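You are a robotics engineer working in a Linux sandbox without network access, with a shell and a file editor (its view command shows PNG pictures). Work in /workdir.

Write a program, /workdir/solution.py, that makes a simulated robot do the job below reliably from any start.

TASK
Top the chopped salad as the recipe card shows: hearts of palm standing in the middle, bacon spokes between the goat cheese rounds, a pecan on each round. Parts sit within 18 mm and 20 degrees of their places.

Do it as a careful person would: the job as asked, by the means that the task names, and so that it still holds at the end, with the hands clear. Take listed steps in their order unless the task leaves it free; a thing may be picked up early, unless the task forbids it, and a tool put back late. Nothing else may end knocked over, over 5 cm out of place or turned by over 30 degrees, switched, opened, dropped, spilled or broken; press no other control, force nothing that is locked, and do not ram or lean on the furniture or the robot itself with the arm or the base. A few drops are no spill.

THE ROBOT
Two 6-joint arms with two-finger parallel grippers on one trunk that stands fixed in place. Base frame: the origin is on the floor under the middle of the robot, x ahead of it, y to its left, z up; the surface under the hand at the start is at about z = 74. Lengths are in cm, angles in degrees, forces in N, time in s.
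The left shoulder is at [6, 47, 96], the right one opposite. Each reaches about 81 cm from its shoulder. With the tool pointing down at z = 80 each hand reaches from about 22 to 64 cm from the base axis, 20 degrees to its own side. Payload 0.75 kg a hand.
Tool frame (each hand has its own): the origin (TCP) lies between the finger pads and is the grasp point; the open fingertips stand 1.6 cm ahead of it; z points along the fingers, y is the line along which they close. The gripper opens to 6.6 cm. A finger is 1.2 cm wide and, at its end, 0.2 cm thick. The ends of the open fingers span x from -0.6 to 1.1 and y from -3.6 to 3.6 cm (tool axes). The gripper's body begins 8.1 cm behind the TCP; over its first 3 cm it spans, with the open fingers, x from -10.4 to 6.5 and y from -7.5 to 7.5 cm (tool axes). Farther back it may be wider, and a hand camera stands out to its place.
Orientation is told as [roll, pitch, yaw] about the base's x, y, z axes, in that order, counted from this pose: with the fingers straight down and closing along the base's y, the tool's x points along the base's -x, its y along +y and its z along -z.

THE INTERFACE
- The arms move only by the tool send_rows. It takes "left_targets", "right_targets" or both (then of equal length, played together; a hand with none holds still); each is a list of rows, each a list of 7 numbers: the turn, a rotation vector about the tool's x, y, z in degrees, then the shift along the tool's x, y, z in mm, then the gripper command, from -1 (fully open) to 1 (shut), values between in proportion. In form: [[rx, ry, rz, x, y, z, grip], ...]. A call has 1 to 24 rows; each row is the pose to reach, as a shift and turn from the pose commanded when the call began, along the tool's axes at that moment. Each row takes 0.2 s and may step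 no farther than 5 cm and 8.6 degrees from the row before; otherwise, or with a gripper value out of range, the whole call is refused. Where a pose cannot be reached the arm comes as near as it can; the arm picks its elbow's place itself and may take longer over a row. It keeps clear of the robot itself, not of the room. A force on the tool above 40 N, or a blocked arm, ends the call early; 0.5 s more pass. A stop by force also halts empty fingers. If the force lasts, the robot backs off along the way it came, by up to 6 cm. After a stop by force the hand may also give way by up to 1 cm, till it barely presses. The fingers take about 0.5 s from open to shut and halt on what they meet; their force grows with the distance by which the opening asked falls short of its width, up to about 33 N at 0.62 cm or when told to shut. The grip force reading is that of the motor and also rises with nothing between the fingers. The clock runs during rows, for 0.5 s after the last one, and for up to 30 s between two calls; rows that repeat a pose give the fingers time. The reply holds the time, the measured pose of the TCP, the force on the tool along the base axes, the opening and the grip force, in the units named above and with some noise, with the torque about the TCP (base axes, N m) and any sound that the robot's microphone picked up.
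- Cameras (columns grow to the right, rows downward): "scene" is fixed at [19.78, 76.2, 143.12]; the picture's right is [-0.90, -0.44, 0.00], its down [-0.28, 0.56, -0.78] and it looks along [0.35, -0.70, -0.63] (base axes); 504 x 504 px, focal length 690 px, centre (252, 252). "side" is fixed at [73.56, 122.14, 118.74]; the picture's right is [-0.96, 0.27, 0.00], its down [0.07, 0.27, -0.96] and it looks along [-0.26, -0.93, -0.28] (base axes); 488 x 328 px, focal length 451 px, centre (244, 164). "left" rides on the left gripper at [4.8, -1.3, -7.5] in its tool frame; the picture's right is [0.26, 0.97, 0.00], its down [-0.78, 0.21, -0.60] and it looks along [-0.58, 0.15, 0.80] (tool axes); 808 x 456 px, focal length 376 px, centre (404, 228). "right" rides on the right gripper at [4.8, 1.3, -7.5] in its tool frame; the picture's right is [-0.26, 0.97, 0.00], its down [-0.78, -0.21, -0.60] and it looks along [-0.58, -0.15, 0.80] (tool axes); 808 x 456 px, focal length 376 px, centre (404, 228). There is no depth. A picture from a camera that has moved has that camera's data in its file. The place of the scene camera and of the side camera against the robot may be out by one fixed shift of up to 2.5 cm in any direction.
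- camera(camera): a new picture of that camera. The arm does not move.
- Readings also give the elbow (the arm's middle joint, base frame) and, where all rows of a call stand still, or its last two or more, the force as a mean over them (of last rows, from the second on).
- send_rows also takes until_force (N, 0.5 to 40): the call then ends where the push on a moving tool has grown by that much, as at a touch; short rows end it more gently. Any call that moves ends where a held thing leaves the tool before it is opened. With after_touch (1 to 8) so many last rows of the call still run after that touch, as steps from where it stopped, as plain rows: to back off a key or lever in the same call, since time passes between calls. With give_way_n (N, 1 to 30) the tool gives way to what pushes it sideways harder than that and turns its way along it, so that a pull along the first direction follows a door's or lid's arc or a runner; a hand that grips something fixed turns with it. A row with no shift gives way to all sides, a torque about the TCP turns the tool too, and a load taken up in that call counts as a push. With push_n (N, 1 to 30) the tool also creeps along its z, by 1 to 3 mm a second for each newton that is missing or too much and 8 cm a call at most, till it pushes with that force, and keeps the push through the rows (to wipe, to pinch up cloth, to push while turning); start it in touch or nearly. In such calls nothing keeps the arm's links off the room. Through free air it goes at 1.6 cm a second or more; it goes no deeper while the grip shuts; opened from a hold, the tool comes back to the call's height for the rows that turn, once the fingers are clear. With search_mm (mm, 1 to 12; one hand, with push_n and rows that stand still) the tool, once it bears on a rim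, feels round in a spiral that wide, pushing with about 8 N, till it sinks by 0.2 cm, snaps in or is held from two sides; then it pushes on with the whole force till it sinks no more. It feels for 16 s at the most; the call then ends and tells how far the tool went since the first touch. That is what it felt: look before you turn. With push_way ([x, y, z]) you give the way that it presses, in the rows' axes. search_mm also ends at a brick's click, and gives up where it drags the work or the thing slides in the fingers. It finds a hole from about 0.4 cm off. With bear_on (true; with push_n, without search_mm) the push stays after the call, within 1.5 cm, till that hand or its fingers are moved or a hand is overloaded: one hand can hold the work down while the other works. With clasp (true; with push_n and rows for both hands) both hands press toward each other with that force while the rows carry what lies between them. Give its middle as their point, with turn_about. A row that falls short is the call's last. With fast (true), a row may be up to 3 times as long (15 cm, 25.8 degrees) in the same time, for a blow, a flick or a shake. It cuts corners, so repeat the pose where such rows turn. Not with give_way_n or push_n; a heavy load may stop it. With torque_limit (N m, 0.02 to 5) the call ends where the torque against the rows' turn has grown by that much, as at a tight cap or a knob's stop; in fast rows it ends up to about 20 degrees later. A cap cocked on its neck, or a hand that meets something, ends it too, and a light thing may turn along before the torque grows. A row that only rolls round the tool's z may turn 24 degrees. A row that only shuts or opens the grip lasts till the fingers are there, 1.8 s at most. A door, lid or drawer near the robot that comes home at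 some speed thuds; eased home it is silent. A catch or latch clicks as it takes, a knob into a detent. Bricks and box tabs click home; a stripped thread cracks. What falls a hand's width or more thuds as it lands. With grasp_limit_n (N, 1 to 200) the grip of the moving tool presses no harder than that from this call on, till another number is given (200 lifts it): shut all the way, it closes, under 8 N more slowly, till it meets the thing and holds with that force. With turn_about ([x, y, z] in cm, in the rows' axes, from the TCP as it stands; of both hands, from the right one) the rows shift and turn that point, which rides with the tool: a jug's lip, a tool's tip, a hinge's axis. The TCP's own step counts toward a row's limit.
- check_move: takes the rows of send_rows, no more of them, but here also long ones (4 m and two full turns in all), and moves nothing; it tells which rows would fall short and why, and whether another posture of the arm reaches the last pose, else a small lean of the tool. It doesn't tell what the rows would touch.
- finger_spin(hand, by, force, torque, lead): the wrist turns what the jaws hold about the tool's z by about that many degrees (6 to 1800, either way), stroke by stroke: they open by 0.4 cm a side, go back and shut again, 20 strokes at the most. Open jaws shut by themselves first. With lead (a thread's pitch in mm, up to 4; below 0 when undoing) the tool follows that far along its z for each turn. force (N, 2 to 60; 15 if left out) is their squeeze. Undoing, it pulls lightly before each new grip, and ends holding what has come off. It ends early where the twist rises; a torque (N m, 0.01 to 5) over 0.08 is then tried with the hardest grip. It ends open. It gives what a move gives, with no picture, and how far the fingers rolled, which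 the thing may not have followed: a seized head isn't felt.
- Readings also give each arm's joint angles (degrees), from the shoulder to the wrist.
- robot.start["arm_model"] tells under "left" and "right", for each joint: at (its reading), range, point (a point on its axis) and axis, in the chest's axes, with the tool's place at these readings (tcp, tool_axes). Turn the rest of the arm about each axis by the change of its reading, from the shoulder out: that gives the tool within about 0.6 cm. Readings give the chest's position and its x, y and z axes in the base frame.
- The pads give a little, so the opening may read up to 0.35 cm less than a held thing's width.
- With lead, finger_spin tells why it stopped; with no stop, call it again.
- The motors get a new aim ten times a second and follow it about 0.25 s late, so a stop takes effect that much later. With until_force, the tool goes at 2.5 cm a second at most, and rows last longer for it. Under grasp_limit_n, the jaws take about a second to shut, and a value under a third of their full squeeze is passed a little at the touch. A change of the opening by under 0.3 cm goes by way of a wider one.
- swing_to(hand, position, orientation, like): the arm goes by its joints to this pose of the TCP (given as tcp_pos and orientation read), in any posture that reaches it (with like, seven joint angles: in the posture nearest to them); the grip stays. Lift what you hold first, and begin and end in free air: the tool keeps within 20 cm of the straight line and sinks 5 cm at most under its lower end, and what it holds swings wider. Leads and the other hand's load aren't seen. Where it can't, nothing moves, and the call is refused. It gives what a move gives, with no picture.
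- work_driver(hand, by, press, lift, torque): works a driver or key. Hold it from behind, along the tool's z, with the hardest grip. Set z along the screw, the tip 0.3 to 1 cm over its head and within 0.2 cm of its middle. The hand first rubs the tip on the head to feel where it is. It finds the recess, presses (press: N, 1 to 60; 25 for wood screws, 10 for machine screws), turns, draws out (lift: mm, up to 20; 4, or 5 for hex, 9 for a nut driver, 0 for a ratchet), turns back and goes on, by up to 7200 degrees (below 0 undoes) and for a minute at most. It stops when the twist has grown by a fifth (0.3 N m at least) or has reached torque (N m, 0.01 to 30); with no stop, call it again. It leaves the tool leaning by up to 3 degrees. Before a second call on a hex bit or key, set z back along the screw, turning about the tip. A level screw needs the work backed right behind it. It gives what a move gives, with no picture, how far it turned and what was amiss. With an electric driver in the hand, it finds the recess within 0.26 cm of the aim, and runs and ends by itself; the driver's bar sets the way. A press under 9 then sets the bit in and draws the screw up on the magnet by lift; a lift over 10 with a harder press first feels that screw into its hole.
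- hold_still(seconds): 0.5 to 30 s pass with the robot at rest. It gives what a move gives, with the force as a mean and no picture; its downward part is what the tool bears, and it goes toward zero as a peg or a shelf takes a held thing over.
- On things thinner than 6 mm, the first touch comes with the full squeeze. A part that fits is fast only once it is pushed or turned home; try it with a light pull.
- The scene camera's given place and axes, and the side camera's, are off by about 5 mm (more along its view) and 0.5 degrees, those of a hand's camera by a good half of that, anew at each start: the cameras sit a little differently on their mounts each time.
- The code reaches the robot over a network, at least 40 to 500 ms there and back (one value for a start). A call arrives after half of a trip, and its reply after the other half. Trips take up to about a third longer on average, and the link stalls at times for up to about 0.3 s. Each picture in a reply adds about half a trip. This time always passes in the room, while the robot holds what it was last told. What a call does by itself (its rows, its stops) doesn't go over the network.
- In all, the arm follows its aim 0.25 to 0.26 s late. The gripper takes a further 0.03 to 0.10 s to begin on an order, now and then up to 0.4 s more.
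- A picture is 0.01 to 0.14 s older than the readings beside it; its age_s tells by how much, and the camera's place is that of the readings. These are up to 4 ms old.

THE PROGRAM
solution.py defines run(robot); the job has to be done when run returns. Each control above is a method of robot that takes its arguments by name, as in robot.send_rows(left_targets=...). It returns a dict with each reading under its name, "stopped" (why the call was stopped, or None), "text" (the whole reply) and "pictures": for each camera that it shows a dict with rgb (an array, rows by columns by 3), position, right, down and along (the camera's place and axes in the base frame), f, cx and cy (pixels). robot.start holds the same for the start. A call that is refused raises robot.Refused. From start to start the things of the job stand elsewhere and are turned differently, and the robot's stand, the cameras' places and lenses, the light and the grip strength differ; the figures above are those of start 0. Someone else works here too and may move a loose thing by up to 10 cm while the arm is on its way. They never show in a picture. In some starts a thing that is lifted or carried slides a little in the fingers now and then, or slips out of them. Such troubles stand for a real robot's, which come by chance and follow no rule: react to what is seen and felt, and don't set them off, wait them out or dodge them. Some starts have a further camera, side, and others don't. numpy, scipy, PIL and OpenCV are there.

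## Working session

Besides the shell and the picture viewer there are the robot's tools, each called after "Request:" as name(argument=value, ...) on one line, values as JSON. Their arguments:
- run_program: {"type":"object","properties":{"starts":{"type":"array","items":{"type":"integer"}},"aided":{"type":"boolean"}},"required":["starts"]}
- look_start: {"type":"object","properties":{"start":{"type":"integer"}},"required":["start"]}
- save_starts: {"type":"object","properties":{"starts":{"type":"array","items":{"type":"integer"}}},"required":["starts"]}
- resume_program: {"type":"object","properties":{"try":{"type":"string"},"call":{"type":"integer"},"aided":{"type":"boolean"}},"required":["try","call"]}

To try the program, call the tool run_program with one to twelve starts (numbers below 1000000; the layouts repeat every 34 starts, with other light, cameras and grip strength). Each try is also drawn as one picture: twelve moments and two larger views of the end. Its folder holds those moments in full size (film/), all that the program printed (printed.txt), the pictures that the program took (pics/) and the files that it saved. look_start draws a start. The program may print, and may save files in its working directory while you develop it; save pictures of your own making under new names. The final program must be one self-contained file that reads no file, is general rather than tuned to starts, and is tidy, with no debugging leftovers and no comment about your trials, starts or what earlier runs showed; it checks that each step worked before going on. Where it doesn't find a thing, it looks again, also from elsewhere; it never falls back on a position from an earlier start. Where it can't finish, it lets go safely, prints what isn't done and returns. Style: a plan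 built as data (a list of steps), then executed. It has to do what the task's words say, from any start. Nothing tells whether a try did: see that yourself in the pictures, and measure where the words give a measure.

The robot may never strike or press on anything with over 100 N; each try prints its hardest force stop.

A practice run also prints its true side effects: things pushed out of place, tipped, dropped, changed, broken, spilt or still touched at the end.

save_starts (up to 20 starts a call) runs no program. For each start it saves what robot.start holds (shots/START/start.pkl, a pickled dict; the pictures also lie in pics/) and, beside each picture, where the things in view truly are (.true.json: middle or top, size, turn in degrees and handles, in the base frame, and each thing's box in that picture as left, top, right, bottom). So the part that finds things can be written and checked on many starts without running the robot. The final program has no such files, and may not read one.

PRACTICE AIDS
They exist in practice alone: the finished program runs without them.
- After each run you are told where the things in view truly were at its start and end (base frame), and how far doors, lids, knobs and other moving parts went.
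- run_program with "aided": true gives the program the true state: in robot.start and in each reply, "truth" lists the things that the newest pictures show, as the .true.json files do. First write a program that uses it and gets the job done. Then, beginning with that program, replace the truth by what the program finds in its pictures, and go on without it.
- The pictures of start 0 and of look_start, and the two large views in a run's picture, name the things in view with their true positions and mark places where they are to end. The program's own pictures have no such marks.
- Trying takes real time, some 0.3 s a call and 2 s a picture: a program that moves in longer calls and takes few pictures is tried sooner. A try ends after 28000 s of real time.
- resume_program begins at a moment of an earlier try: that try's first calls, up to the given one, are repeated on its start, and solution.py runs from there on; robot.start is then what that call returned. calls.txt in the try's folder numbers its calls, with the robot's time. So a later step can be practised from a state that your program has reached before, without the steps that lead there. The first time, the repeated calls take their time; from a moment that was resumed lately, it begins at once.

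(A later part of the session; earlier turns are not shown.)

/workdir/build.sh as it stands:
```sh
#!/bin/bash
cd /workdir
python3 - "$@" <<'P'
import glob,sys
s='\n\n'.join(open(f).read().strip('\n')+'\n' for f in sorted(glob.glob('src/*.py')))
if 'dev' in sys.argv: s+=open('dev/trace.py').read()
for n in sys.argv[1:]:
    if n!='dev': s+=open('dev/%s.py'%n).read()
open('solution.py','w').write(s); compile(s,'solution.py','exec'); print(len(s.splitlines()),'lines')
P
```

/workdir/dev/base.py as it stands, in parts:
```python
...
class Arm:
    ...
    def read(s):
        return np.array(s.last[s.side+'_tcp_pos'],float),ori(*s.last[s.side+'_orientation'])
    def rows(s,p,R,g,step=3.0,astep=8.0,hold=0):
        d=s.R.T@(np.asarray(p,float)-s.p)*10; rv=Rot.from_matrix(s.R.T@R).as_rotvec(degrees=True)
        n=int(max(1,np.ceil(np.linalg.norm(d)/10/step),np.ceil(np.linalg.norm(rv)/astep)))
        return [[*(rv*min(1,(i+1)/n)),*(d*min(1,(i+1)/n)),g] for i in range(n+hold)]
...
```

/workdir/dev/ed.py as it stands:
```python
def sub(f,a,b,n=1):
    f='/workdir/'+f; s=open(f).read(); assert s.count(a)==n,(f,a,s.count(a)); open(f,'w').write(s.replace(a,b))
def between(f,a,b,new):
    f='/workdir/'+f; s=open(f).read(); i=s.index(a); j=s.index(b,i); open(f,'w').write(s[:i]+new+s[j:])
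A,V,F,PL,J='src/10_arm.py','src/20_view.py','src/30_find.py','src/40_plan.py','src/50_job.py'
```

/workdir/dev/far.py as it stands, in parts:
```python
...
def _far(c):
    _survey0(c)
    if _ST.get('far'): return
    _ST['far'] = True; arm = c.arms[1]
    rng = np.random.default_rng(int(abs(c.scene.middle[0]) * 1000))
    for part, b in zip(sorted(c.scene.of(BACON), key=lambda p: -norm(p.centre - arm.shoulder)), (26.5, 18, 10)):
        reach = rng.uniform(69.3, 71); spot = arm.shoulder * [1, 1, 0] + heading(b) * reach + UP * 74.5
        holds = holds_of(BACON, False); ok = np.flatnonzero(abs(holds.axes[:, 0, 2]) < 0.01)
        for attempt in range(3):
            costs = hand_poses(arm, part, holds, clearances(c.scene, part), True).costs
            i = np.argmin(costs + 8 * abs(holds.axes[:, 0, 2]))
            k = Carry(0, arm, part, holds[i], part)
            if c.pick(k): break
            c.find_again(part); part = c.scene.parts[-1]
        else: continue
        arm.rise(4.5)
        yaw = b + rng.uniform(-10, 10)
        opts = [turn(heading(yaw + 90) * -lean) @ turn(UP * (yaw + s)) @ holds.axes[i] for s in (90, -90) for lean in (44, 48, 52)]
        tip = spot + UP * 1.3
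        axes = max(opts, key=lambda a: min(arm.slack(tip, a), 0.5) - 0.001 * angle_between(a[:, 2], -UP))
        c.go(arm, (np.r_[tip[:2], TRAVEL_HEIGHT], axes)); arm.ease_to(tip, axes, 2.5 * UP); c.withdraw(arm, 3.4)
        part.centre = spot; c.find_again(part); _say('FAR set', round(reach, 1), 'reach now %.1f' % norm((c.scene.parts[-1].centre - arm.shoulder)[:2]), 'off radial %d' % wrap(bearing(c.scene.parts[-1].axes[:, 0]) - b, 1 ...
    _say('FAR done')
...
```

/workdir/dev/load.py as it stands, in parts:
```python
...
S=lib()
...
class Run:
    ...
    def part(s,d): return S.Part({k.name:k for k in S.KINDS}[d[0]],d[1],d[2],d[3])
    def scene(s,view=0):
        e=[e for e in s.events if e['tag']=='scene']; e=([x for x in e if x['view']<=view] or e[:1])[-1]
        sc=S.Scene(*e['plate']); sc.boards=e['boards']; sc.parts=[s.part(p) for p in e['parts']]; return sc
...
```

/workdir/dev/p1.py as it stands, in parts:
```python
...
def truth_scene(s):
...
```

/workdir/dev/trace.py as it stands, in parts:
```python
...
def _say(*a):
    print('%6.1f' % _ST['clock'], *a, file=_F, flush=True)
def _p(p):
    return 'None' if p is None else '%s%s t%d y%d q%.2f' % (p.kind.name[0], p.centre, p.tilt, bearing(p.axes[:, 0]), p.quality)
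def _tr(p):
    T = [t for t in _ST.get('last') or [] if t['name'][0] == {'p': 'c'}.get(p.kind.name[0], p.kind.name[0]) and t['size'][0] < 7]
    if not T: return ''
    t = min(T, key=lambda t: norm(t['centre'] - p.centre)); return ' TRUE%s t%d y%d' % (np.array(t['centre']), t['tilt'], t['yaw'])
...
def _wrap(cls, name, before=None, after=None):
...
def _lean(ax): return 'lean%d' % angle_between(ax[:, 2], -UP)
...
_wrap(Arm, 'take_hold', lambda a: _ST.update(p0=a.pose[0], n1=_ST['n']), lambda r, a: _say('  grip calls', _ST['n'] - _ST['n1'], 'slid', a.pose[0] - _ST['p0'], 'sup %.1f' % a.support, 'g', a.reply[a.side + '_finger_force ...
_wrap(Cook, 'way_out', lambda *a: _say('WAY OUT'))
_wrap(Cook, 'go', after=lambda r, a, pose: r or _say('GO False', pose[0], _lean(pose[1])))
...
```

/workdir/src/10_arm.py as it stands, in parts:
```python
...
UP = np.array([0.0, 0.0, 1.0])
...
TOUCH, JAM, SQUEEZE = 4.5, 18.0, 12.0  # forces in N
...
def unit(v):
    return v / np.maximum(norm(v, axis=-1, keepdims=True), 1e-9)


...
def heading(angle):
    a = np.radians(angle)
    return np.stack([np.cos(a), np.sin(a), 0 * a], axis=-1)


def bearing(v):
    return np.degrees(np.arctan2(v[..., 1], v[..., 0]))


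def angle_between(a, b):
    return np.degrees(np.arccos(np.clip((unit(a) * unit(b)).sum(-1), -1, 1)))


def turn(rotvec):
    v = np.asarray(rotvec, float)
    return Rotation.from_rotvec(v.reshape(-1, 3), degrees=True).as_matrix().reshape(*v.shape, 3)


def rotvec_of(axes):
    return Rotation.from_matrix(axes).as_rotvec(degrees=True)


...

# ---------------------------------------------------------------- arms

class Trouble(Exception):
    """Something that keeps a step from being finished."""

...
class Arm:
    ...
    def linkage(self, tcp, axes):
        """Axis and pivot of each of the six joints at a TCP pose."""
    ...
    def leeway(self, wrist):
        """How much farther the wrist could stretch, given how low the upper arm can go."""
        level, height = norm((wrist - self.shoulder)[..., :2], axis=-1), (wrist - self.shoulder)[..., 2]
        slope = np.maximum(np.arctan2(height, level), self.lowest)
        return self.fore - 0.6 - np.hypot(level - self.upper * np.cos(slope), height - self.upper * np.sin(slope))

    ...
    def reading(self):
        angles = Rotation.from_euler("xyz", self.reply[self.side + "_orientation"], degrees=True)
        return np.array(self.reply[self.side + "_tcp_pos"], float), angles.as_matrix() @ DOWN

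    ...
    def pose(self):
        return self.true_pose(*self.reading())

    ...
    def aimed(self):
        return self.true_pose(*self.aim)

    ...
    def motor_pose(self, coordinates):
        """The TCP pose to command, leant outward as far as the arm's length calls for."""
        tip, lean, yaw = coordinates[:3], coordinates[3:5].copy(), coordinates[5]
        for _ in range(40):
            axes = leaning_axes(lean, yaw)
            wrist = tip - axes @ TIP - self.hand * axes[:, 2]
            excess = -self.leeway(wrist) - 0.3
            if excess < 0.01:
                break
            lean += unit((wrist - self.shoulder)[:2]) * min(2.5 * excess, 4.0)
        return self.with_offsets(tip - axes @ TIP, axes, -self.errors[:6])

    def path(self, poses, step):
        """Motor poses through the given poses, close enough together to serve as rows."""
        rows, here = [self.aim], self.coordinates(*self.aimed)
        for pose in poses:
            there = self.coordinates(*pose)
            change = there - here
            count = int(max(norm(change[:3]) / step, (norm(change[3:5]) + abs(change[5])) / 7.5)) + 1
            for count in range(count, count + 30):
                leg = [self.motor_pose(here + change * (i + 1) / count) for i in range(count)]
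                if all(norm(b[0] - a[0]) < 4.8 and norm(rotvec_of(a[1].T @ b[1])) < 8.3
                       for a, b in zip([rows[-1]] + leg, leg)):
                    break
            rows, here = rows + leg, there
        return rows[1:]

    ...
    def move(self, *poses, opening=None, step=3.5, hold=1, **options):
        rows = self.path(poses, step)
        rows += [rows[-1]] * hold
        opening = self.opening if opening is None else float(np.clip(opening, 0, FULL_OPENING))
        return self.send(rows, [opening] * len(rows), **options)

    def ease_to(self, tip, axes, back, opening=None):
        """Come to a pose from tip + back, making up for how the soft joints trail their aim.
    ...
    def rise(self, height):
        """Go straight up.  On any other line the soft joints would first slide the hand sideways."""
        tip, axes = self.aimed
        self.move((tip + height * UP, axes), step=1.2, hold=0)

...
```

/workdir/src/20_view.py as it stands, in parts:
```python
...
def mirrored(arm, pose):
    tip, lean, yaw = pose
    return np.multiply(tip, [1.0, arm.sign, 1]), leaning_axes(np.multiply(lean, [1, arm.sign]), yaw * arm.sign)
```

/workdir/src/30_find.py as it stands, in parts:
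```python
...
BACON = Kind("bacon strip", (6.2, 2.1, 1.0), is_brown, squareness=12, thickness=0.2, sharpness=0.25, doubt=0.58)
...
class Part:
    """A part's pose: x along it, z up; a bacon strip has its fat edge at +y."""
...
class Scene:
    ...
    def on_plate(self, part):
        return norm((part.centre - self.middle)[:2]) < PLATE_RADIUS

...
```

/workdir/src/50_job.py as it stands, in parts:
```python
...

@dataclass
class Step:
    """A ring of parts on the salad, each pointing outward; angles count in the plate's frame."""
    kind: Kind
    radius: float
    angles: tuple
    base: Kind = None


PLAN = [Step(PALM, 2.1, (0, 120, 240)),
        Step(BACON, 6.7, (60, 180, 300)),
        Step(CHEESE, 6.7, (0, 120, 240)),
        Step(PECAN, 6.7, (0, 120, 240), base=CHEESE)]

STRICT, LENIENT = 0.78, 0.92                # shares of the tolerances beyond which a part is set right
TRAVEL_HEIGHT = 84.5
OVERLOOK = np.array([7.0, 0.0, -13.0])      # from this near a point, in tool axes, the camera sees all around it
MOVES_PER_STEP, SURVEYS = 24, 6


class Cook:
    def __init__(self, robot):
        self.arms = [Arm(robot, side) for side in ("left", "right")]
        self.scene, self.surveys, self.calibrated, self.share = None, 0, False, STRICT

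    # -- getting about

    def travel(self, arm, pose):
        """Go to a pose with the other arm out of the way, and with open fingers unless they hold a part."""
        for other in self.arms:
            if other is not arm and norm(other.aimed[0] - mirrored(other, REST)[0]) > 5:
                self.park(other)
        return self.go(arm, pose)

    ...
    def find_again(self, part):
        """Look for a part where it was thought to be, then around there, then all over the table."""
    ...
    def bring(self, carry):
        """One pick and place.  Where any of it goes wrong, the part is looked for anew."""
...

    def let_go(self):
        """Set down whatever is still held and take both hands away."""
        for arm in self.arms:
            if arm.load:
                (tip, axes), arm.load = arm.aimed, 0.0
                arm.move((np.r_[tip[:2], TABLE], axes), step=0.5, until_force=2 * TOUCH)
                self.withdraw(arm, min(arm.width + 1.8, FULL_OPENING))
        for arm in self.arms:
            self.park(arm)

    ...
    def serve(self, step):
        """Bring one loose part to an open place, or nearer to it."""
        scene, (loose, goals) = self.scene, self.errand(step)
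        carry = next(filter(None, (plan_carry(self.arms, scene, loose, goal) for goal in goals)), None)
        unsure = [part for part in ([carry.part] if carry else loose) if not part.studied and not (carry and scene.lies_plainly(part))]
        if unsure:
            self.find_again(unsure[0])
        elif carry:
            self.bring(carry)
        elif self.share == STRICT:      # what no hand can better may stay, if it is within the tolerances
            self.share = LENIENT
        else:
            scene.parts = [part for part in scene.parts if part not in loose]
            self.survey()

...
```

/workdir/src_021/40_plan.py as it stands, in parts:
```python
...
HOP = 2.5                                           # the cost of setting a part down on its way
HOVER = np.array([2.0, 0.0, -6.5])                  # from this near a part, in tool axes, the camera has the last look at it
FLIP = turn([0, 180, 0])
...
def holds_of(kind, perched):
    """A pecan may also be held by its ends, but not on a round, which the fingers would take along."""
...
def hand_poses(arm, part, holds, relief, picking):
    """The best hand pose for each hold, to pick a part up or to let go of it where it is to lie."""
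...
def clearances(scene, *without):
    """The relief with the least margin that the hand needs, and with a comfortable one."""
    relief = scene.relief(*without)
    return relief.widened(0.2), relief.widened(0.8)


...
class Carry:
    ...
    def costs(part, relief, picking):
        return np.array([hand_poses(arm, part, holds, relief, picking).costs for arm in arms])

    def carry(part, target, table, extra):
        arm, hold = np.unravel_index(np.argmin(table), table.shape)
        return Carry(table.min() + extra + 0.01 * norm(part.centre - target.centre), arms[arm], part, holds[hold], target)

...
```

Request:
run_program(starts=[130,114,126], aided=true)

```text
start 130: the program ran to its end; ended at 170 s after 70 calls; force stops 0; side effects: salad bacon is still touched; picture: runs/024_start130/film.png
truly, at the start (base frame, cm): salad plate middle [51.4, 5.0, 75.4], turned -85.0 degrees; heart of palm piece middle [42.8, 46.5, 76.3], turned 13.0 degrees; heart of palm piece middle [45.2, 27.7, 76.3], turned 34.0 degrees; heart of palm piece middle [49.0, 33.7, 76.3], turned 61.0 degrees; bacon strip middle [29.7, -8.2, 74.5], turned -34.0 degrees; bacon strip middle [70.9, -19.1, 74.5], turned 62.0 degrees; bacon strip middle [66.2, -40.0, 74.5], turned -127.0 degrees; goat cheese round middle [60.8, 41.7, 74.8], turned 124.0 degrees; goat cheese round middle [52.5, 39.2, 75.8], turned 23.0 degrees; goat cheese round middle [55.0, 34.0, 75.8], turned 131.0 degrees; candied pecan middle [43.9, -19.3, 75.5], turned 4.0 degrees; candied pecan middle [42.5, -26.5, 75.5], turned 38.0 degrees; candied pecan middle [43.1, -33.7, 75.5], turned 0.0 degrees; white prep board middle [48.2, -26.7, 74.5], turned -93.0 degrees; maple prep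 board middle [49.0, 37.3, 74.5], turned -62.0 degrees
truly, at the end (base frame, cm): salad plate middle [51.4, 5.0, 75.4], turned -85.0 degrees; heart of palm piece middle [42.8, 46.5, 76.3], turned 13.0 degrees; heart of palm piece middle [45.2, 27.7, 76.3], turned 34.0 degrees; heart of palm piece middle [49.0, 33.7, 76.3], turned 61.0 degrees; bacon strip middle [29.7, -8.2, 74.5], turned -34.0 degrees; bacon strip middle [69.3, -15.4, 81.1], turned -57.0 degrees; bacon strip middle [66.2, -40.0, 74.5], turned -127.0 degrees; goat cheese round middle [60.8, 41.7, 74.8], turned 124.0 degrees; goat cheese round middle [52.5, 39.2, 75.8], turned 23.0 degrees; goat cheese round middle [55.0, 34.0, 75.8], turned 131.0 degrees; candied pecan middle [43.9, -19.3, 75.5], turned 4.0 degrees; candied pecan middle [42.5, -26.5, 75.5], turned 38.0 degrees; candied pecan middle [43.1, -33.7, 75.5], turned 0.0 degrees; dip dish middle [82.5, -33.0, 75.5], turned -90.0 degrees; white prep board middle [48.2, -26.7, 74.5], turned -93.0 degrees; recipe card middle [81.8, 9.0, 87.3], turned -86.0 degrees
Not finished: row 13 steps farther than a row can; nothing moved. Not in place: 3 x bacon strip
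The hands are not clear: row 16 steps farther than a row can; nothing moved.

start 114: the program ran to its end; ended at 1432 s after 551 calls; force stops 0; side effects: none; picture: runs/024_start114/film.png
truly, at the start (base frame, cm): salad plate middle [56.4, 4.8, 75.4], turned -91.0 degrees; heart of palm piece middle [66.8, 38.6, 75.3], turned -157.0 degrees; heart of palm piece middle [36.5, 40.3, 75.3], turned 71.0 degrees; heart of palm piece middle [38.9, 38.1, 75.2], turned -90.0 degrees; bacon strip middle [37.9, -23.3, 74.5], turned -93.0 degrees; bacon strip middle [72.8, -27.0, 74.5], turned 148.0 degrees; bacon strip middle [30.8, -26.5, 74.5], turned -124.0 degrees; goat cheese round middle [56.1, 42.9, 75.8], turned -86.0 degrees; goat cheese round middle [54.8, 32.1, 75.8], turned -3.0 degrees; goat cheese round middle [56.9, 23.5, 75.8], turned -108.0 degrees; candied pecan middle [45.9, -15.2, 75.5], turned 8.0 degrees; candied pecan middle [46.0, -22.4, 75.5], turned -4.0 degrees; candied pecan middle [46.1, -29.6, 75.5], turned 4.0 degrees; white prep board middle [50.7, -22.3, 74.5], turned -89.0 degrees; maple prep board middle [50.8, 32.0, 74.5], turned -88.0 degrees
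truly, at the end (base frame, cm): salad plate middle [56.4, 4.8, 75.4], turned -91.0 degrees; heart of palm piece middle [66.8, 38.6, 75.3], turned -157.0 degrees; heart of palm piece middle [36.5, 40.3, 75.3], turned 71.0 degrees; heart of palm piece middle [38.9, 38.1, 75.2], turned -90.0 degrees; bacon strip middle [73.0, -25.2, 74.5], turned 106.0 degrees; bacon strip middle [69.0, -14.8, 74.5], turned -73.0 degrees; bacon strip middle [59.8, -0.9, 77.3], turned -61.0 degrees; goat cheese round middle [56.1, 42.9, 75.8], turned -86.0 degrees; goat cheese round middle [54.8, 32.1, 75.8], turned -3.0 degrees; goat cheese round middle [56.9, 23.5, 75.8], turned -108.0 degrees; candied pecan middle [45.9, -15.2, 75.5], turned 8.0 degrees; candied pecan middle [46.0, -22.4, 75.5], turned -4.0 degrees; candied pecan middle [46.1, -29.6, 75.5], turned 4.0 degrees; maple prep board middle [50.8, 32.0, 74.5], turned -88.0 degrees; white prep board middle [50.7, -22.3, 74.5], turned -89.0 degrees
Not finished: not everything was found. Not in place: 2 x bacon strip

start 126: the program ran to its end; ended at 1439 s after 558 calls; force stops 0; side effects: none; picture: runs/024_start126/film.png
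truly, at the start (base frame, cm): salad plate middle [51.8, 4.1, 75.4], turned -90.0 degrees; heart of palm piece middle [63.9, 21.2, 75.3], turned -93.0 degrees; heart of palm piece middle [37.9, 46.2, 75.3], turned -156.0 degrees; heart of palm piece middle [28.7, 22.8, 75.3], turned -84.0 degrees; bacon strip middle [35.4, -30.4, 74.5], turned 145.0 degrees; bacon strip middle [57.3, -39.6, 74.5], turned 11.0 degrees; bacon strip middle [70.1, -25.1, 74.5], turned -91.0 degrees; goat cheese round middle [55.0, 40.7, 75.8], turned 7.0 degrees; goat cheese round middle [55.0, 33.5, 75.8], turned -5.0 degrees; goat cheese round middle [54.0, 23.1, 75.8], turned 115.0 degrees; candied pecan middle [48.0, -13.5, 75.5], turned -98.0 degrees; candied pecan middle [48.3, -23.4, 75.5], turned -109.0 degrees; candied pecan middle [48.6, -31.2, 75.5], turned -29.0 degrees; white prep board middle [51.5, -23.4, 74.5], turned -89.0 degrees; maple prep board middle [51.0, 33.5, 74.5], turned -90.0 degrees
truly, at the end (base frame, cm): salad plate middle [51.8, 4.1, 75.4], turned -91.0 degrees; heart of palm piece middle [63.9, 21.2, 75.3], turned -93.0 degrees; heart of palm piece middle [37.9, 46.2, 75.3], turned -156.0 degrees; heart of palm piece middle [28.7, 22.8, 75.3], turned -84.0 degrees; bacon strip middle [55.0, -1.6, 77.3], turned -63.0 degrees; bacon strip middle [72.2, -26.4, 74.5], turned 106.0 degrees; bacon strip middle [69.6, -13.7, 74.5], turned 126.0 degrees; goat cheese round middle [55.0, 40.7, 75.8], turned 7.0 degrees; goat cheese round middle [55.0, 33.5, 75.8], turned -5.0 degrees; goat cheese round middle [54.0, 23.1, 75.8], turned 115.0 degrees; candied pecan middle [48.0, -13.6, 75.5], turned -98.0 degrees; candied pecan middle [48.2, -23.4, 75.5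], turned -109.0 degrees; candied pecan middle [48.6, -31.2, 75.5], turned -29.0 degrees; maple prep board middle [51.0, 33.5, 74.5], turned -90.0 degrees; white prep board middle [51.4, -23.4, 74.5], turned -89.0 degrees
Not finished: not everything was found. Not in place: 2 x bacon strip
```

```bash
cd /workdir && tail -8 runs/024_start130/trace.txt | cut -c1-220; for r in 114 126; do echo == $r; grep -E "FAR" runs/024_start$r/trace.txt;  sed -n '/FAR done/,$p' runs/024_start$r/trace.txt | grep -E "PICK|ease|picked|placed|SURVEY|->|grip" | grep -v study | cut -c1-170 | head -24; done
```

```text
       p[ 42.58 -26.57  75.41] t0 y35 q0.99
       p[ 43.24 -33.68  75.37] t0 y-179 q0.99
 122.3 PICK call 53 right cost 0.0 b[ 70.7  -18.88  74.75] t0 y63 q0.96 => b[ 70.7  -18.88  74.75] t0 y63 q0.96
 141.2   confirm b[ 70.59 -18.95  74.75] t0 y60 q0.96  TRUE[ 70.9 -19.1  74.5] t0 y62
 147.6   ease [ 70.84 -18.65  74.5 ] lean46 slack 1.0 short [-0.28  0.17 -0.26] calls 5 aim-pose [-0.41  0.59 -0.53] sup 7.2
 152.4   grip calls 3 slid [-0.51  0.6  -0.1 ] sup 1.4 g 10.1
 152.4   picked True w 2.26
 166.7 END cpu 52 pictures 24 calls 68
== 114
 158.4 FAR set 70.5 reach now 71.2 off radial 82
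 204.9 FAR set 70.8 reach now 70.9 off radial 87
 251.7 FAR set 70.1 reach now 70.0 off radial -85
 251.7 FAR done
 251.7 PICK call 117 right cost 26.1 b[ 75.11 -35.76  74.42] t0 y104 q0.95 => b[33.   9.  74.5] t0 y-150 q0.00
 274.6   ease [ 75.5  -36.07  74.67] lean45 slack 0.6 short [-0.18 -0.49 -0.33] calls 4 aim-pose [-0.07 -1.25 -0.69] sup 5.1
 280.4   grip calls 3 slid [ 0.1  -1.25  0.31] sup 0.4 g 8.1
 284.0   picked False w 5.39
 298.1   -> b[ 75.85 -35.44  74.47] t0 y119 q0.93 TRUE[ 75.4 -35.4  74.5] t0 y120
 298.1 PICK call 134 right cost 18.9 b[ 75.85 -35.44  74.47] t0 y119 q0.93 => b[33.   9.  74.5] t0 y-150 q0.00
 327.6   ease [ 76.32 -35.66  74.56] lean47 slack 0.1 short [-0.11 -0.27 -0.09] calls 6 aim-pose [ 0.   -0.01 -0.01] sup 8.0
 332.6   grip calls 3 slid [ 0.05 -1.43  0.04] sup 0.9 g 10.1
 332.6   picked True w 2.18
 346.7   ease [33.62  9.47 75.03] lean45 slack 6.2 short [ 0.07 -0.09 -0.01] calls 4 aim-pose [-0.44  0.79 -1.08] sup 0.8
 355.3   placed True b[32.45  8.92 74.49] t0 y-148 q0.98 err [-0.55 -0.08 -0.01]  TRUE[31.9  9.  74.5] t0 y-151
 355.3 PICK call 158 left cost 3.2 b[32.45  8.92 74.49] t0 y-148 q0.98 => b[60.35 -1.2  77.3 ] t0 y-59 q0.00
 381.7   ease [32.02  8.78 74.2 ] lean45 slack 7.8 short [-0.14  0.06 -0.12] calls 6 aim-pose [-0.12 -0.11 -0.36] sup 6.8
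 386.0   grip calls 3 slid [-0.36  0.16  0.11] sup 1.9 g 12.1
 386.0   picked True w 2.13
 398.8   ease [60.41 -1.5  77.84] lean52 slack 1.5 short [ 0.02 -0.01  0.07] calls 3 aim-pose [ 0.37 -0.3   0.54] sup 0.2
 406.6   placed True b[60.22 -1.05 77.25] t0 y-61 q0.96 err [-0.13  0.15 -0.05]  TRUE[59.8 -0.9 77.3] t0 y-61
 406.6 SURVEY
 533.6 PICK call 233 right cost 21.9 b[ 69.33 -14.92  74.69] t0 y-71 q0.90 => b[33.   0.  74.5] t0 y180 q0.00
 572.4   picked False w 6.54
 589.0   -> b[ 69.56 -14.98  74.46] t0 y-71 q0.97 TRUE[ 69.  -14.8  74.5] t0 y-73
 615.4   -> b[ 73.52 -25.3   74.48] t0 y105 q0.95 TRUE[ 73.  -25.2  74.5] t0 y106
 615.4 SURVEY
 733.6 PICK call 308 right cost 23.7 b[ 69.4  -14.97  74.66] t0 y-72 q0.90 => b[33.   0.  74.5] t0 y180 q0.00
== 126
 179.8 FAR set 70.8 reach now 72.7 off radial -79
 230.1 FAR set 69.8 reach now 70.2 off radial 88
 272.8 FAR set 69.6 reach now 70.3 off radial -89
 272.8 FAR done
 272.8 SURVEY
 455.3   -> b[ 70.21 -12.87  74.34] t0 y127 q0.90 TRUE[ 69.6 -13.7  74.5] t0 y126
 492.9   -> b[ 72.86 -25.64  74.52] t0 y106 q0.95 TRUE[ 72.2 -26.4  74.5] t0 y106
 529.6   -> b[ 75.2  -34.65  74.53] t0 y99 q0.90 TRUE[ 74.4 -35.4  74.5] t0 y99
 529.6 SURVEY
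 704.2   -> b[ 70.22 -12.87  74.34] t0 y126 q0.90 TRUE[ 69.6 -13.7  74.5] t0 y126
 735.3   -> b[ 75.18 -34.57  74.58] t0 y99 q0.92 TRUE[ 74.4 -35.4  74.5] t0 y99
 765.5   -> b[ 72.86 -25.61  74.48] t0 y106 q0.93 TRUE[ 72.2 -26.4  74.5] t0 y106
 765.5 SURVEY
 883.8 PICK call 351 right cost 20.9 b[ 75.08 -34.6   74.73] t0 y101 q0.90 => b[33.   0.  74.5] t0 y-90 q0.00
 922.8   ease [ 75.27 -34.86  74.87] lean45 slack 0.1 short [-0.34 -0.1  -0.33] calls 5 aim-pose [ 0.17 -1.04 -0.44] sup 10.2
 928.1   grip calls 3 slid [-0.25 -0.83 -0.2 ] sup 0.5 g 9.3
 928.1   picked True w 2.29
 945.6   ease [32.99  0.22 75.16] lean37 slack 13.7 short [ 0.03 -0.02  0.14] calls 5 aim-pose [ 0.2  -0.03 -0.5 ] sup 0.3
 953.0   placed True b[33.39 -0.15 74.46] t0 y-90 q0.97 err [ 0.39 -0.15 -0.04]  TRUE[32.8 -0.7 74.5] t0 y-92
 953.0 PICK call 376 left cost 1.4 b[33.39 -0.15 74.46] t0 y-90 q0.97 => b[55.75 -1.2  77.3 ] t0 y-59 q0.00
 972.2   ease [33.29 -0.75 74.15] lean37 slack 12.7 short [-0.33  0.03 -0.29] calls 4 aim-pose [ 0.03 -0.61 -0.37] sup 6.5
 976.6   grip calls 3 slid [-0.51 -0.27  0.04] sup 0.6 g 9.8
 976.6   picked True w 2.12
 985.9   ease [56.04 -1.71 77.35] lean37 slack 1.8 short [0.   0.01 0.05] calls 3 aim-pose [-0.3   0.17 -1.22] sup 1.9
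 992.2   placed True b[55.68 -1.15 77.29] t0 y-60 q0.96 err [-0.07  0.05 -0.01]  TRUE[55.  -1.6 77.3] t0 y-63
1025.2   -> b[ 70.21 -12.88  74.33] t0 y126 q0.91 TRUE[ 69.6 -13.7  74.5] t0 y126
1051.5   -> b[ 72.89 -25.59  74.47] t0 y106 q0.93 TRUE[ 72.2 -26.4  74.5] t0 y106
1051.5 SURVEY
```

```bash
cd /workdir && cat > /tmp/q1.py <<'E'
import sys; sys.path.insert(0,'dev')
from load import *
from numpy.linalg import norm
r=Run('024_start130'); a=r.arms['right']; n,c=r.d['calls'][-1]; a.reply={**a.reply,**c}; a.aim=a.reading()
print(n,a.pose[0],'lean',S.angle_between(a.pose[1][:,2],-S.UP),c['right_joint angles'],a.errors[:6])
rest=S.mirrored(a,S.REST); rows=a.path([(np.r_[a.aimed[0][:2],84.5],a.aimed[1]),rest],3.5)
st=np.array([norm(S.rotvec_of(p[1].T@q[1])) for p,q in zip([a.aim]+rows,rows)]); i=np.argmax(st); print(len(rows),i,st.max())
for p in rows[max(i-2,0):i+2]:
    L=a.linkage(*p); print('bend %.1f'%S.angle_between(L[3][0],p[1][:,2]),'hinge',L[4][0])
E
python3 /tmp/q1.py
```

```text
68 [ 69.23 -15.24  81.32] lean 67.53864754030594 [38.5, 69.1, 0.0, 43.2, -74.3, 53.8, 166.7] [ 1.7  -0.03  0.12 -3.83 -0.9   1.96]
22 14 5.253455624102655
bend 49.1 hinge [-0.66  0.63 -0.4 ]
bend 51.0 hinge [-0.63  0.69 -0.34]
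bend 53.3 hinge [-0.6   0.75 -0.28]
bend 56.1 hinge [-0.56  0.8  -0.22]
```

```bash
cd /workdir && PYTHONPATH=dev python3 - <<'E'
from ed import *
sub(A,'            if excess < 0.01:\n','            if excess < 0.01 or norm(lean) > 60:\n')
between(A,'            for count in range(count, count + 30):','        return rows[1:]','''            for i in range(count):
                rows += bridge(rows[-1], self.motor_pose(here + change * (i + 1) / count))
            here = there
''')
sub(A,'''

# ---------------------------------------------------------------- arms
''','''

def bridge(start, end):
    """The fewest poses, ending with end, that lead there from start in steps that a row may take."""
    shift, twist = end[0] - start[0], rotvec_of(start[1].T @ end[1])
    count = int(max(norm(shift) / 4.8, norm(twist) / 8.4)) + 1
    return [(start[0] + shift * i / count, start[1] @ turn(twist * i / count)) for i in range(1, count + 1)]


# ---------------------------------------------------------------- arms
''')
sub(PL,'''HOVER = np.array''','''DRAG = 15.0                                         # the cost above which a far part is first drawn nearer
HOVER = np.array''')
open('/workdir/'+PL,'a').write('''


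@dataclass
class Drag:
    """A stroke of the fingertips that draws a part over the table."""
    arm: Arm
    part: Part
    start: tuple
    end: tuple


def plan_drag(arms, scene, part):
    """The stroke that draws a flat part in from the edge of an arm's reach, or None."""
    arm = min(arms, key=lambda arm: norm(part.centre - arm.shoulder))
    reach = (part.centre - arm.shoulder) * [1, 1, 0]
    if part.kind.round or scene.on_plate(part) or arm.leeway(part.centre + arm.hand * unit(UP - 0.6 * unit(reach))) > 0:
        return None
    holds, relief = holds_of(part.kind, True), clearances(scene, part)

    def poses(shift):
        spot = Part(part.kind, part.centre + unit(reach) * shift + UP * part.kind.half[2], turn(UP * bearing(reach)))
        return hand_poses(arm, spot, holds, relief, True)

    end = poses(-3)
    for start in map(poses, (1.6, 1.2, 0.8, 0.4, 0)):
        hold = np.argmin(start.costs + end.costs)
        if np.isfinite(start.costs[hold] + end.costs[hold]):
            return Drag(arm, part, (start.tips[hold], start.axes[hold]), (end.tips[hold], end.axes[hold]))
    return None
''')
sub(J,'''    def let_go(self):''','''    def draw_near(self, drag):
        """Rest the fingertips on the part's far edge, draw it toward the arm and see where it has got to."""
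        arm, part, (tip, axes) = drag.arm, drag.part, drag.start
        stroke = drag.end[0] - tip
        if self.travel(arm, (tip + 4 * UP, axes)):
            arm.ease_to(tip - UP * part.kind.half[2], axes, 2.5 * UP, part.kind.size[1])
            arm.move((arm.aimed[0] + stroke - 0.7 * UP, drag.end[1]), step=0.5, until_force=JAM)
            arm.rise(6)
            part.centre = part.centre + stroke
        self.find_again(part)

    def let_go(self):''')
sub(J,'''        unsure = [part for part in ([carry.part]''','''        drags = () if carry and carry.cost < DRAG else (plan_drag(self.arms, scene, part) for part in loose)
        unsure = [part for part in ([carry.part]''')
sub(J,'''        elif carry:
            self.bring(carry)''','''        elif drag := next(filter(None, drags), None):
            self.draw_near(drag)
        elif carry:
            self.bring(carry)''')
sub('dev/trace.py',"_wrap(Cook, 'way_out'","_wrap(Cook, 'draw_near', lambda c, d: _say('DRAG call', _ST['n'], _p(d.part), _tr(d.part), d.start[0], _lean(d.start[1]), d.end[0], _lean(d.end[1])))\n_wrap(Cook, 'way_out'")
E
cat > /tmp/q2.py <<'E'
import sys; sys.path.insert(0,'dev')
from p1 import *
arms,sc=truth_scene(28); a=arms[1]
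for r in (60,63,65,66,67,68,70,71,72,72.5,73,73.5):
    p=Part(BACON,a.shoulder*[1,1,0]+heading(18)*r+UP*74.5,turn(UP*108)); sc.parts.append(p)
    d=plan_drag(arms,sc,p); c=hand_poses(a,p,holds_of(BACON,False),clearances(sc,p),True).costs.min()
    print(r,'pick %.0f'%c,d and (norm((d.start[0]-a.shoulder)[:2]).round(1),d.start[0][2].round(1),angle_between(d.start[1][:,2],-UP).round(),d.end[0]-d.start[0],angle_between(d.end[1][:,2],d.start[1][:,2]).round())); sc.parts.remove(p)
    if r==60: sc.parts=[q for q in sc.parts if q.kind is not BACON]
E
python3 /tmp/q2.py
```

```text
60 pick 2 None
63 pick 4 None
65 pick 6 None
66 pick 8 None
67 pick 10 None
68 pick 11 None
70 pick 19 (np.float64(72.0), np.float64(75.0), np.float64(45.0), array([-4.4, -1.5,  0. ]), np.float64(13.0))
71 pick inf (np.float64(73.0), np.float64(75.5), np.float64(45.0), array([-4.6, -1.1, -0. ]), np.float64(27.0))
72 pick inf (np.float64(72.8), np.float64(75.0), np.float64(45.0), array([-3.2, -1.1,  0. ]), np.float64(8.0))
72.5 pick inf (np.float64(72.9), np.float64(75.5), np.float64(45.0), array([-2.9, -0.9, -0.2]), np.float64(6.0))
73 pick inf None
73.5 pick inf None
```

```bash
cd /workdir && PYTHONPATH=dev python3 - <<'E'
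from ed import *
s=open('/workdir/'+PL).read(); s=s[:s.index('@dataclass\nclass Drag')]+'''@dataclass
class Drag:
    """A stroke of the fingertips that draws a part over the table."""
    arm: Arm
    part: Part
    start: tuple
    stroke: np.ndarray


def plan_drag(arms, scene, part):
    """The stroke that draws a flat part in from the edge of an arm's reach, or None."""
    arm = min(arms, key=lambda arm: norm(part.centre - arm.shoulder))
    reach = (part.centre - arm.shoulder) * [1, 1, 0]
    if part.kind.round or scene.on_plate(part) or norm(reach) < FAR:
        return None
    holds, relief = holds_of(part.kind, True), clearances(scene, part)
    for beyond in (1.6, 1.2, 0.8, 0.4, 0):
        spot = Part(part.kind, part.centre + unit(reach) * beyond + UP * part.kind.half[2], turn(UP * bearing(reach)))
        poses = hand_poses(arm, spot, holds, relief, True)
        best = np.argmin(poses.costs)
        if np.isfinite(poses.costs[best]):
            return Drag(arm, part, (poses.tips[best], poses.axes[best]), unit(reach) * (FAR - 1 - norm(reach) - beyond))
    return None
'''; open('/workdir/'+PL,'w').write(s)
sub(PL,'''DRAG = 15.0                                         # the cost above which a far part is first drawn nearer
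''','''FAR, DRAG = 67.0, 15.0                              # beyond this reach and this cost, a flat part is first drawn nearer
''')
sub(J,'''        stroke = drag.end[0] - tip
''','')
sub(J,'''(arm.aimed[0] + stroke - 0.7 * UP, drag.end[1])''','''(arm.aimed[0] + drag.stroke - 0.7 * UP, axes)''')
sub(J,'''part.centre = part.centre + stroke''','''part.centre = part.centre + 0.7 * drag.stroke''')
sub('dev/trace.py',"d.end[0], _lean(d.end[1]))","d.stroke)")
sub('dev/far.py',"rng.uniform(69.3, 71)","rng.uniform(69.3, 70.3)")
E
./build.sh dev far
```

```text
1602 lines
```

Request:
run_program(starts=[130,114,126], aided=true)

```text
start 130: the program ran to its end; ended at 1033 s after 499 calls; force stops 0; side effects: none; picture: runs/025_start130/film.png
truly, at the start (base frame, cm): salad plate middle [51.4, 5.0, 75.4], turned -85.0 degrees; heart of palm piece middle [42.8, 46.5, 76.3], turned 13.0 degrees; heart of palm piece middle [45.2, 27.7, 76.3], turned 34.0 degrees; heart of palm piece middle [49.0, 33.7, 76.3], turned 61.0 degrees; bacon strip middle [29.7, -8.2, 74.5], turned -34.0 degrees; bacon strip middle [70.9, -19.1, 74.5], turned 62.0 degrees; bacon strip middle [66.2, -40.0, 74.5], turned -127.0 degrees; goat cheese round middle [60.8, 41.7, 74.8], turned 124.0 degrees; goat cheese round middle [52.5, 39.2, 75.8], turned 23.0 degrees; goat cheese round middle [55.0, 34.0, 75.8], turned 131.0 degrees; candied pecan middle [43.9, -19.3, 75.5], turned 4.0 degrees; candied pecan middle [42.5, -26.5, 75.5], turned 38.0 degrees; candied pecan middle [43.1, -33.7, 75.5], turned 0.0 degrees; white prep board middle [48.2, -26.7, 74.5], turned -93.0 degrees; maple prep board middle [49.0, 37.3, 74.5], turned -62.0 degrees
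truly, at the end (base frame, cm): salad plate middle [51.4, 5.0, 75.4], turned -85.0 degrees; heart of palm piece middle [42.8, 46.5, 76.3], turned 13.0 degrees; heart of palm piece middle [45.2, 27.7, 76.3], turned 34.0 degrees; heart of palm piece middle [49.0, 33.7, 76.3], turned 61.0 degrees; bacon strip middle [29.7, -8.2, 74.5], turned -34.0 degrees; bacon strip middle [80.0, -18.0, 74.5], turned 62.0 degrees; bacon strip middle [66.2, -40.0, 74.5], turned -127.0 degrees; goat cheese round middle [60.8, 41.7, 74.8], turned 124.0 degrees; goat cheese round middle [52.5, 39.2, 75.8], turned 23.0 degrees; goat cheese round middle [55.0, 34.0, 75.8], turned 131.0 degrees; candied pecan middle [43.9, -19.3, 75.5], turned 4.0 degrees; candied pecan middle [42.5, -26.5, 75.5], turned 38.0 degrees; candied pecan middle [43.1, -33.7, 75.5], turned 0.0 degrees; maple prep board middle [49.0, 37.3, 74.5], turned -62.0 degrees; white prep board middle [48.2, -26.7, 74.5], turned -93.0 degrees
Not finished: not everything was found. Not in place: 3 x bacon strip

start 114: the program ran to its end; ended at 743 s after 319 calls; force stops 0; side effects: none; picture: runs/025_start114/film.png
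truly, at the start (base frame, cm): salad plate middle [56.4, 4.8, 75.4], turned -91.0 degrees; heart of palm piece middle [66.8, 38.6, 75.3], turned -157.0 degrees; heart of palm piece middle [36.5, 40.3, 75.3], turned 71.0 degrees; heart of palm piece middle [38.9, 38.1, 75.2], turned -90.0 degrees; bacon strip middle [37.9, -23.3, 74.5], turned -93.0 degrees; bacon strip middle [72.8, -27.0, 74.5], turned 148.0 degrees; bacon strip middle [30.8, -26.5, 74.5], turned -124.0 degrees; goat cheese round middle [56.1, 42.9, 75.8], turned -86.0 degrees; goat cheese round middle [54.8, 32.1, 75.8], turned -3.0 degrees; goat cheese round middle [56.9, 23.5, 75.8], turned -108.0 degrees; candied pecan middle [45.9, -15.2, 75.5], turned 8.0 degrees; candied pecan middle [46.0, -22.4, 75.5], turned -4.0 degrees; candied pecan middle [46.1, -29.6, 75.5], turned 4.0 degrees; white prep board middle [50.7, -22.3, 74.5], turned -89.0 degrees; maple prep board middle [50.8, 32.0, 74.5], turned -88.0 degrees
truly, at the end (base frame, cm): salad plate middle [56.4, 4.8, 75.4], turned -91.0 degrees; heart of palm piece middle [66.8, 38.6, 75.3], turned -157.0 degrees; heart of palm piece middle [36.5, 40.3, 75.3], turned 71.0 degrees; heart of palm piece middle [38.9, 38.1, 75.2], turned -90.0 degrees; bacon strip middle [60.0, 10.7, 77.3], turned 60.0 degrees; bacon strip middle [59.6, -0.7, 77.3], turned -62.0 degrees; bacon strip middle [49.8, 4.8, 77.3], turned 178.0 degrees; goat cheese round middle [56.1, 42.9, 75.8], turned -86.0 degrees; goat cheese round middle [54.8, 32.1, 75.8], turned -3.0 degrees; goat cheese round middle [56.9, 23.5, 75.8], turned -108.0 degrees; candied pecan middle [46.0, -15.1, 75.5], turned 7.0 degrees; candied pecan middle [46.1, -22.3, 75.5],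 turned -5.0 degrees; candied pecan middle [46.1, -29.5, 75.5], turned 3.0 degrees; maple prep board middle [50.8, 32.0, 74.5], turned -88.0 degrees; white prep board middle [50.8, -22.3, 74.5], turned -90.0 degrees
The salad is topped.

start 126: the program ran to its end; ended at 709 s after 328 calls; force stops 0; side effects: none; picture: runs/025_start126/film.png
truly, at the start (base frame, cm): salad plate middle [51.8, 4.1, 75.4], turned -90.0 degrees; heart of palm piece middle [63.9, 21.2, 75.3], turned -93.0 degrees; heart of palm piece middle [37.9, 46.2, 75.3], turned -156.0 degrees; heart of palm piece middle [28.7, 22.8, 75.3], turned -84.0 degrees; bacon strip middle [35.4, -30.4, 74.5], turned 145.0 degrees; bacon strip middle [57.3, -39.6, 74.5], turned 11.0 degrees; bacon strip middle [70.1, -25.1, 74.5], turned -91.0 degrees; goat cheese round middle [55.0, 40.7, 75.8], turned 7.0 degrees; goat cheese round middle [55.0, 33.5, 75.8], turned -5.0 degrees; goat cheese round middle [54.0, 23.1, 75.8], turned 115.0 degrees; candied pecan middle [48.0, -13.5, 75.5], turned -98.0 degrees; candied pecan middle [48.3, -23.4, 75.5], turned -109.0 degrees; candied pecan middle [48.6, -31.2, 75.5], turned -29.0 degrees; white prep board middle [51.5, -23.4, 74.5], turned -89.0 degrees; maple prep board middle [51.0, 33.5, 74.5], turned -90.0 degrees
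truly, at the end (base frame, cm): salad plate middle [51.8, 4.1, 75.4], turned -90.0 degrees; heart of palm piece middle [63.9, 21.2, 75.3], turned -93.0 degrees; heart of palm piece middle [37.9, 46.2, 75.3], turned -156.0 degrees; heart of palm piece middle [28.7, 22.8, 75.3], turned -84.0 degrees; bacon strip middle [45.5, 4.0, 77.3], turned -178.0 degrees; bacon strip middle [55.3, 9.6, 77.3], turned 62.0 degrees; bacon strip middle [55.2, -1.7, 77.3], turned -62.0 degrees; goat cheese round middle [55.0, 40.7, 75.8], turned 7.0 degrees; goat cheese round middle [55.0, 33.5, 75.8], turned -5.0 degrees; goat cheese round middle [54.0, 23.1, 75.8], turned 115.0 degrees; candied pecan middle [45.8, -13.1, 75.5], turned -107.0 degrees; candied pecan middle [44.7, -23.0, 75.5], turned -117.0 degrees; candied pecan middle [43.9, -30.9, 75.5], turned -37.0 degrees; maple prep board middle [51.0, 33.5, 74.5], turned -90.0 degrees; white prep board middle [47.8, -23.5, 74.5], turned -97.0 degrees
The salad is topped.
```

```bash
cd /workdir && grep -vE "^       [a-z]\[" runs/025_start130/trace.txt | sed -n 3,14p | cut -c1-200; for r in 114 126; do echo == $r; grep -E "FAR" runs/025_start$r/trace.txt;  sed -n '/FAR done/,$p' runs/025_start$r/trace.txt | grep -A5 -E "DRAG" | grep -v -E "study|AGAIN|^--" | cut -c1-190 | head -24; done; cat dev/b8.py
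```

```text
 122.1   study h[42.14 46.64 76.26] t0 y-28 q0.46 -> h[42.1  46.65 76.38] t0 y-42 q0.67  TRUE[42.8 46.5 76.3] t0 y13
 122.1 plate [51.1  5.2 76.8] 6 
 122.1 PICK call 53 right cost 0.0 b[ 70.72 -18.86  74.74] t0 y63 q0.97 => b[ 70.72 -18.86  74.74] t0 y63 q0.97
 141.4   confirm b[ 71.17 -19.14  74.9 ] t0 y60 q0.95  TRUE[ 74.3 -18.7  74.5] t0 y62
 147.9   ease [ 71.42 -18.84  74.61] lean46 slack 0.6 short [-0.15  0.02 -0.2 ] calls 5 aim-pose [-0.14  0.28 -0.28] sup 5.1
 153.5   grip calls 3 slid [-0.33  0.28 -0.07] sup -0.9 g 25.5
 156.7   picked False w 4.27
 156.7 AGAIN call 66 b[ 71.17 -19.14  74.9 ] t0 y60 q0.95
 171.6   study b[ 71.17 -19.14  74.9 ] t0 y60 q0.95 -> b[ 70.59 -18.76  74.44] t0 y-5 q0.00  TRUE[ 80.  -18.   74.5] t0 y62
 171.6 SURVEY
 268.7   cands b[46.09 10.05 77.03] t0 y124 q0.27 ; b[45.9  26.67 75.26] t0 y-52 q0.24
 288.4   study b[46.09 10.05 77.03] t0 y124 q0.27 -> b[45.77 10.11 76.89] t0 y94 q0.26  TRUE[29.7 -8.2 74.5] t0 y-34
== 114
 158.2 FAR set 70.2 reach now 70.5 off radial -86
 209.3 FAR set 70.1 reach now 70.0 off radial -84
 254.5 FAR set 70.2 reach now 70.0 off radial 83
 254.5 FAR done
 254.5 DRAG call 122 b[ 69.49 -16.37  74.4 ] t0 y119 q0.92  TRUE[ 69.  -16.4  74.5] t0 y119 [ 71.28 -15.5   74.91] lean45 [-5.48 -2.64  0.  ]
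 277.9   ease [ 71.28 -15.5   74.41] lean45 slack 0.1 short [-0.32 -0.08 -0.43] calls 4 aim-pose [0. 0. 0.] sup 5.3
 301.5   -> b[ 63.63 -19.57  74.44] t0 y126 q0.95 TRUE[ 63.1 -19.6  74.5] t0 y126
 301.5 PICK call 139 right cost 9.8 b[ 63.63 -19.57  74.44] t0 y126 q0.95 => b[33.   9.  74.5] t0 y-150 q0.00
 404.3 DRAG call 183 b[ 72.54 -25.31  74.47] t0 y113 q0.93  TRUE[ 72.1 -25.3  74.5] t0 y113 [ 74.43 -24.7   74.97] lean45 [-5.3  -1.73  0.  ]
 439.7   ease [ 74.43 -24.7   74.47] lean45 slack 0.6 short [-0.43 -0.06 -0.39] calls 5 aim-pose [-0.75 -0.38 -1.2 ] sup 8.5
 462.3   -> b[ 66.7  -27.25  74.47] t0 y112 q0.96 TRUE[ 66.2 -27.3  74.5] t0 y113
 462.3 PICK call 201 right cost 10.8 b[ 66.7  -27.25  74.47] t0 y112 q0.96 => b[33.   0.  74.5] t0 y-59 q0.00
 566.6 DRAG call 250 b[ 74.95 -34.81  74.46] t0 y93 q0.96  TRUE[ 74.4 -34.8  74.5] t0 y93 [ 76.91 -34.46  74.96] lean45 [-5.52 -0.98  0.  ]
 600.0   ease [ 76.91 -34.46  74.46] lean45 slack 0.6 short [-0.47  0.01 -0.46] calls 5 aim-pose [-0.05  0.01 -0.06] sup 8.2
 622.5   -> b[ 68.63 -35.59  74.43] t0 y91 q0.98 TRUE[ 68.1 -35.6  74.5] t0 y92
 622.5 PICK call 267 right cost 7.9 b[ 68.63 -35.59  74.43] t0 y91 q0.98 => b[33.  -9.  74.5] t0 y150 q0.00
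== 126
 178.2 FAR set 70.2 reach now 70.9 off radial -81
 226.2 FAR set 69.6 reach now 70.9 off radial 81
 266.4 FAR set 69.5 reach now 70.1 off radial -87
 266.4 FAR done
 266.4 DRAG call 136 b[ 68.97 -14.52  74.3 ] t0 y125 q0.93  TRUE[ 68.4 -15.4  74.5] t0 y125 [ 70.39 -13.79  74.8 ] lean45 [-5.38 -2.77  0.  ]
 291.0   ease [ 70.39 -13.79  74.3 ] lean45 slack 0.1 short [-0.44 -0.26 -0.59] calls 4 aim-pose [-0.64 -0.13 -0.87] sup 8.4
 313.6   -> b[ 63.05 -17.64  74.33] t0 y122 q0.95 TRUE[ 62.5 -18.4  74.5] t0 y123
 313.6 PICK call 153 right cost 9.9 b[ 63.05 -17.64  74.33] t0 y122 q0.95 => b[33.   0.  74.5] t0 y-90 q0.00
 455.8 DRAG call 219 b[ 73.53 -25.55  74.47] t0 y99 q0.94  TRUE[ 72.8 -26.3  74.5] t0 y99 [ 75.44 -25.02  75.45] lean44 [-6.15 -1.95  0.  ]
 490.8   ease [ 75.44 -25.02  74.95] lean44 slack 0.2 short [-0.38  0.1  -0.38] calls 5 aim-pose [-0.4   0.13 -0.41] sup 8.2
 510.1   -> b[ 66.84 -27.67  74.37] t0 y106 q0.96 TRUE[ 66.2 -28.4  74.5] t0 y106
 510.1 PICK call 236 right cost 9.7 b[ 66.84 -27.67  74.37] t0 y106 q0.96 => b[33.   0.  74.5] t0 y89 q0.00
 593.5 DRAG call 279 b[ 75.   -34.55  74.55] t0 y102 q0.95  TRUE[ 74.3 -35.3  74.5] t0 y102 [ 76.96 -34.2   75.06] lean45 [-5.63 -1.01  0.  ]
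 614.5   ease [ 76.96 -34.2   74.56] lean45 slack 0.5 short [-0.41  0.03 -0.37] calls 5 aim-pose [-0.95 -0.01 -1.19] sup 8.8
 636.2   -> b[ 68.89 -35.76  74.46] t0 y103 q0.94 TRUE[ 68.2 -36.5  74.5] t0 y104
 636.2 PICK call 296 right cost 5.7 b[ 68.89 -35.76  74.46] t0 y103 q0.94 => b[45.7  4.6 77.3] t0 y180 q0.00
# board movement over time, from the truth
import pickle,sys,numpy as np
for name in sys.argv[1:]:
    d=pickle.load(open('/workdir/runs/%s/log.pkl'%name,'rb')); last={}; out=[]
    for v in d['views']:
        for t in v['truth'] or []:
            if t['size'][0]>7:
                c=np.array(t['centre']); k=t['name']
                if k in last and np.linalg.norm(c-last[k][0])>0.25: out.append('%s %d-%d %s'%(k[:5],last[k][1],v['call'],np.round(c-last[k][0],1)[:2]))
                last[k]=(c,v['call'])
    print(name,out)
```

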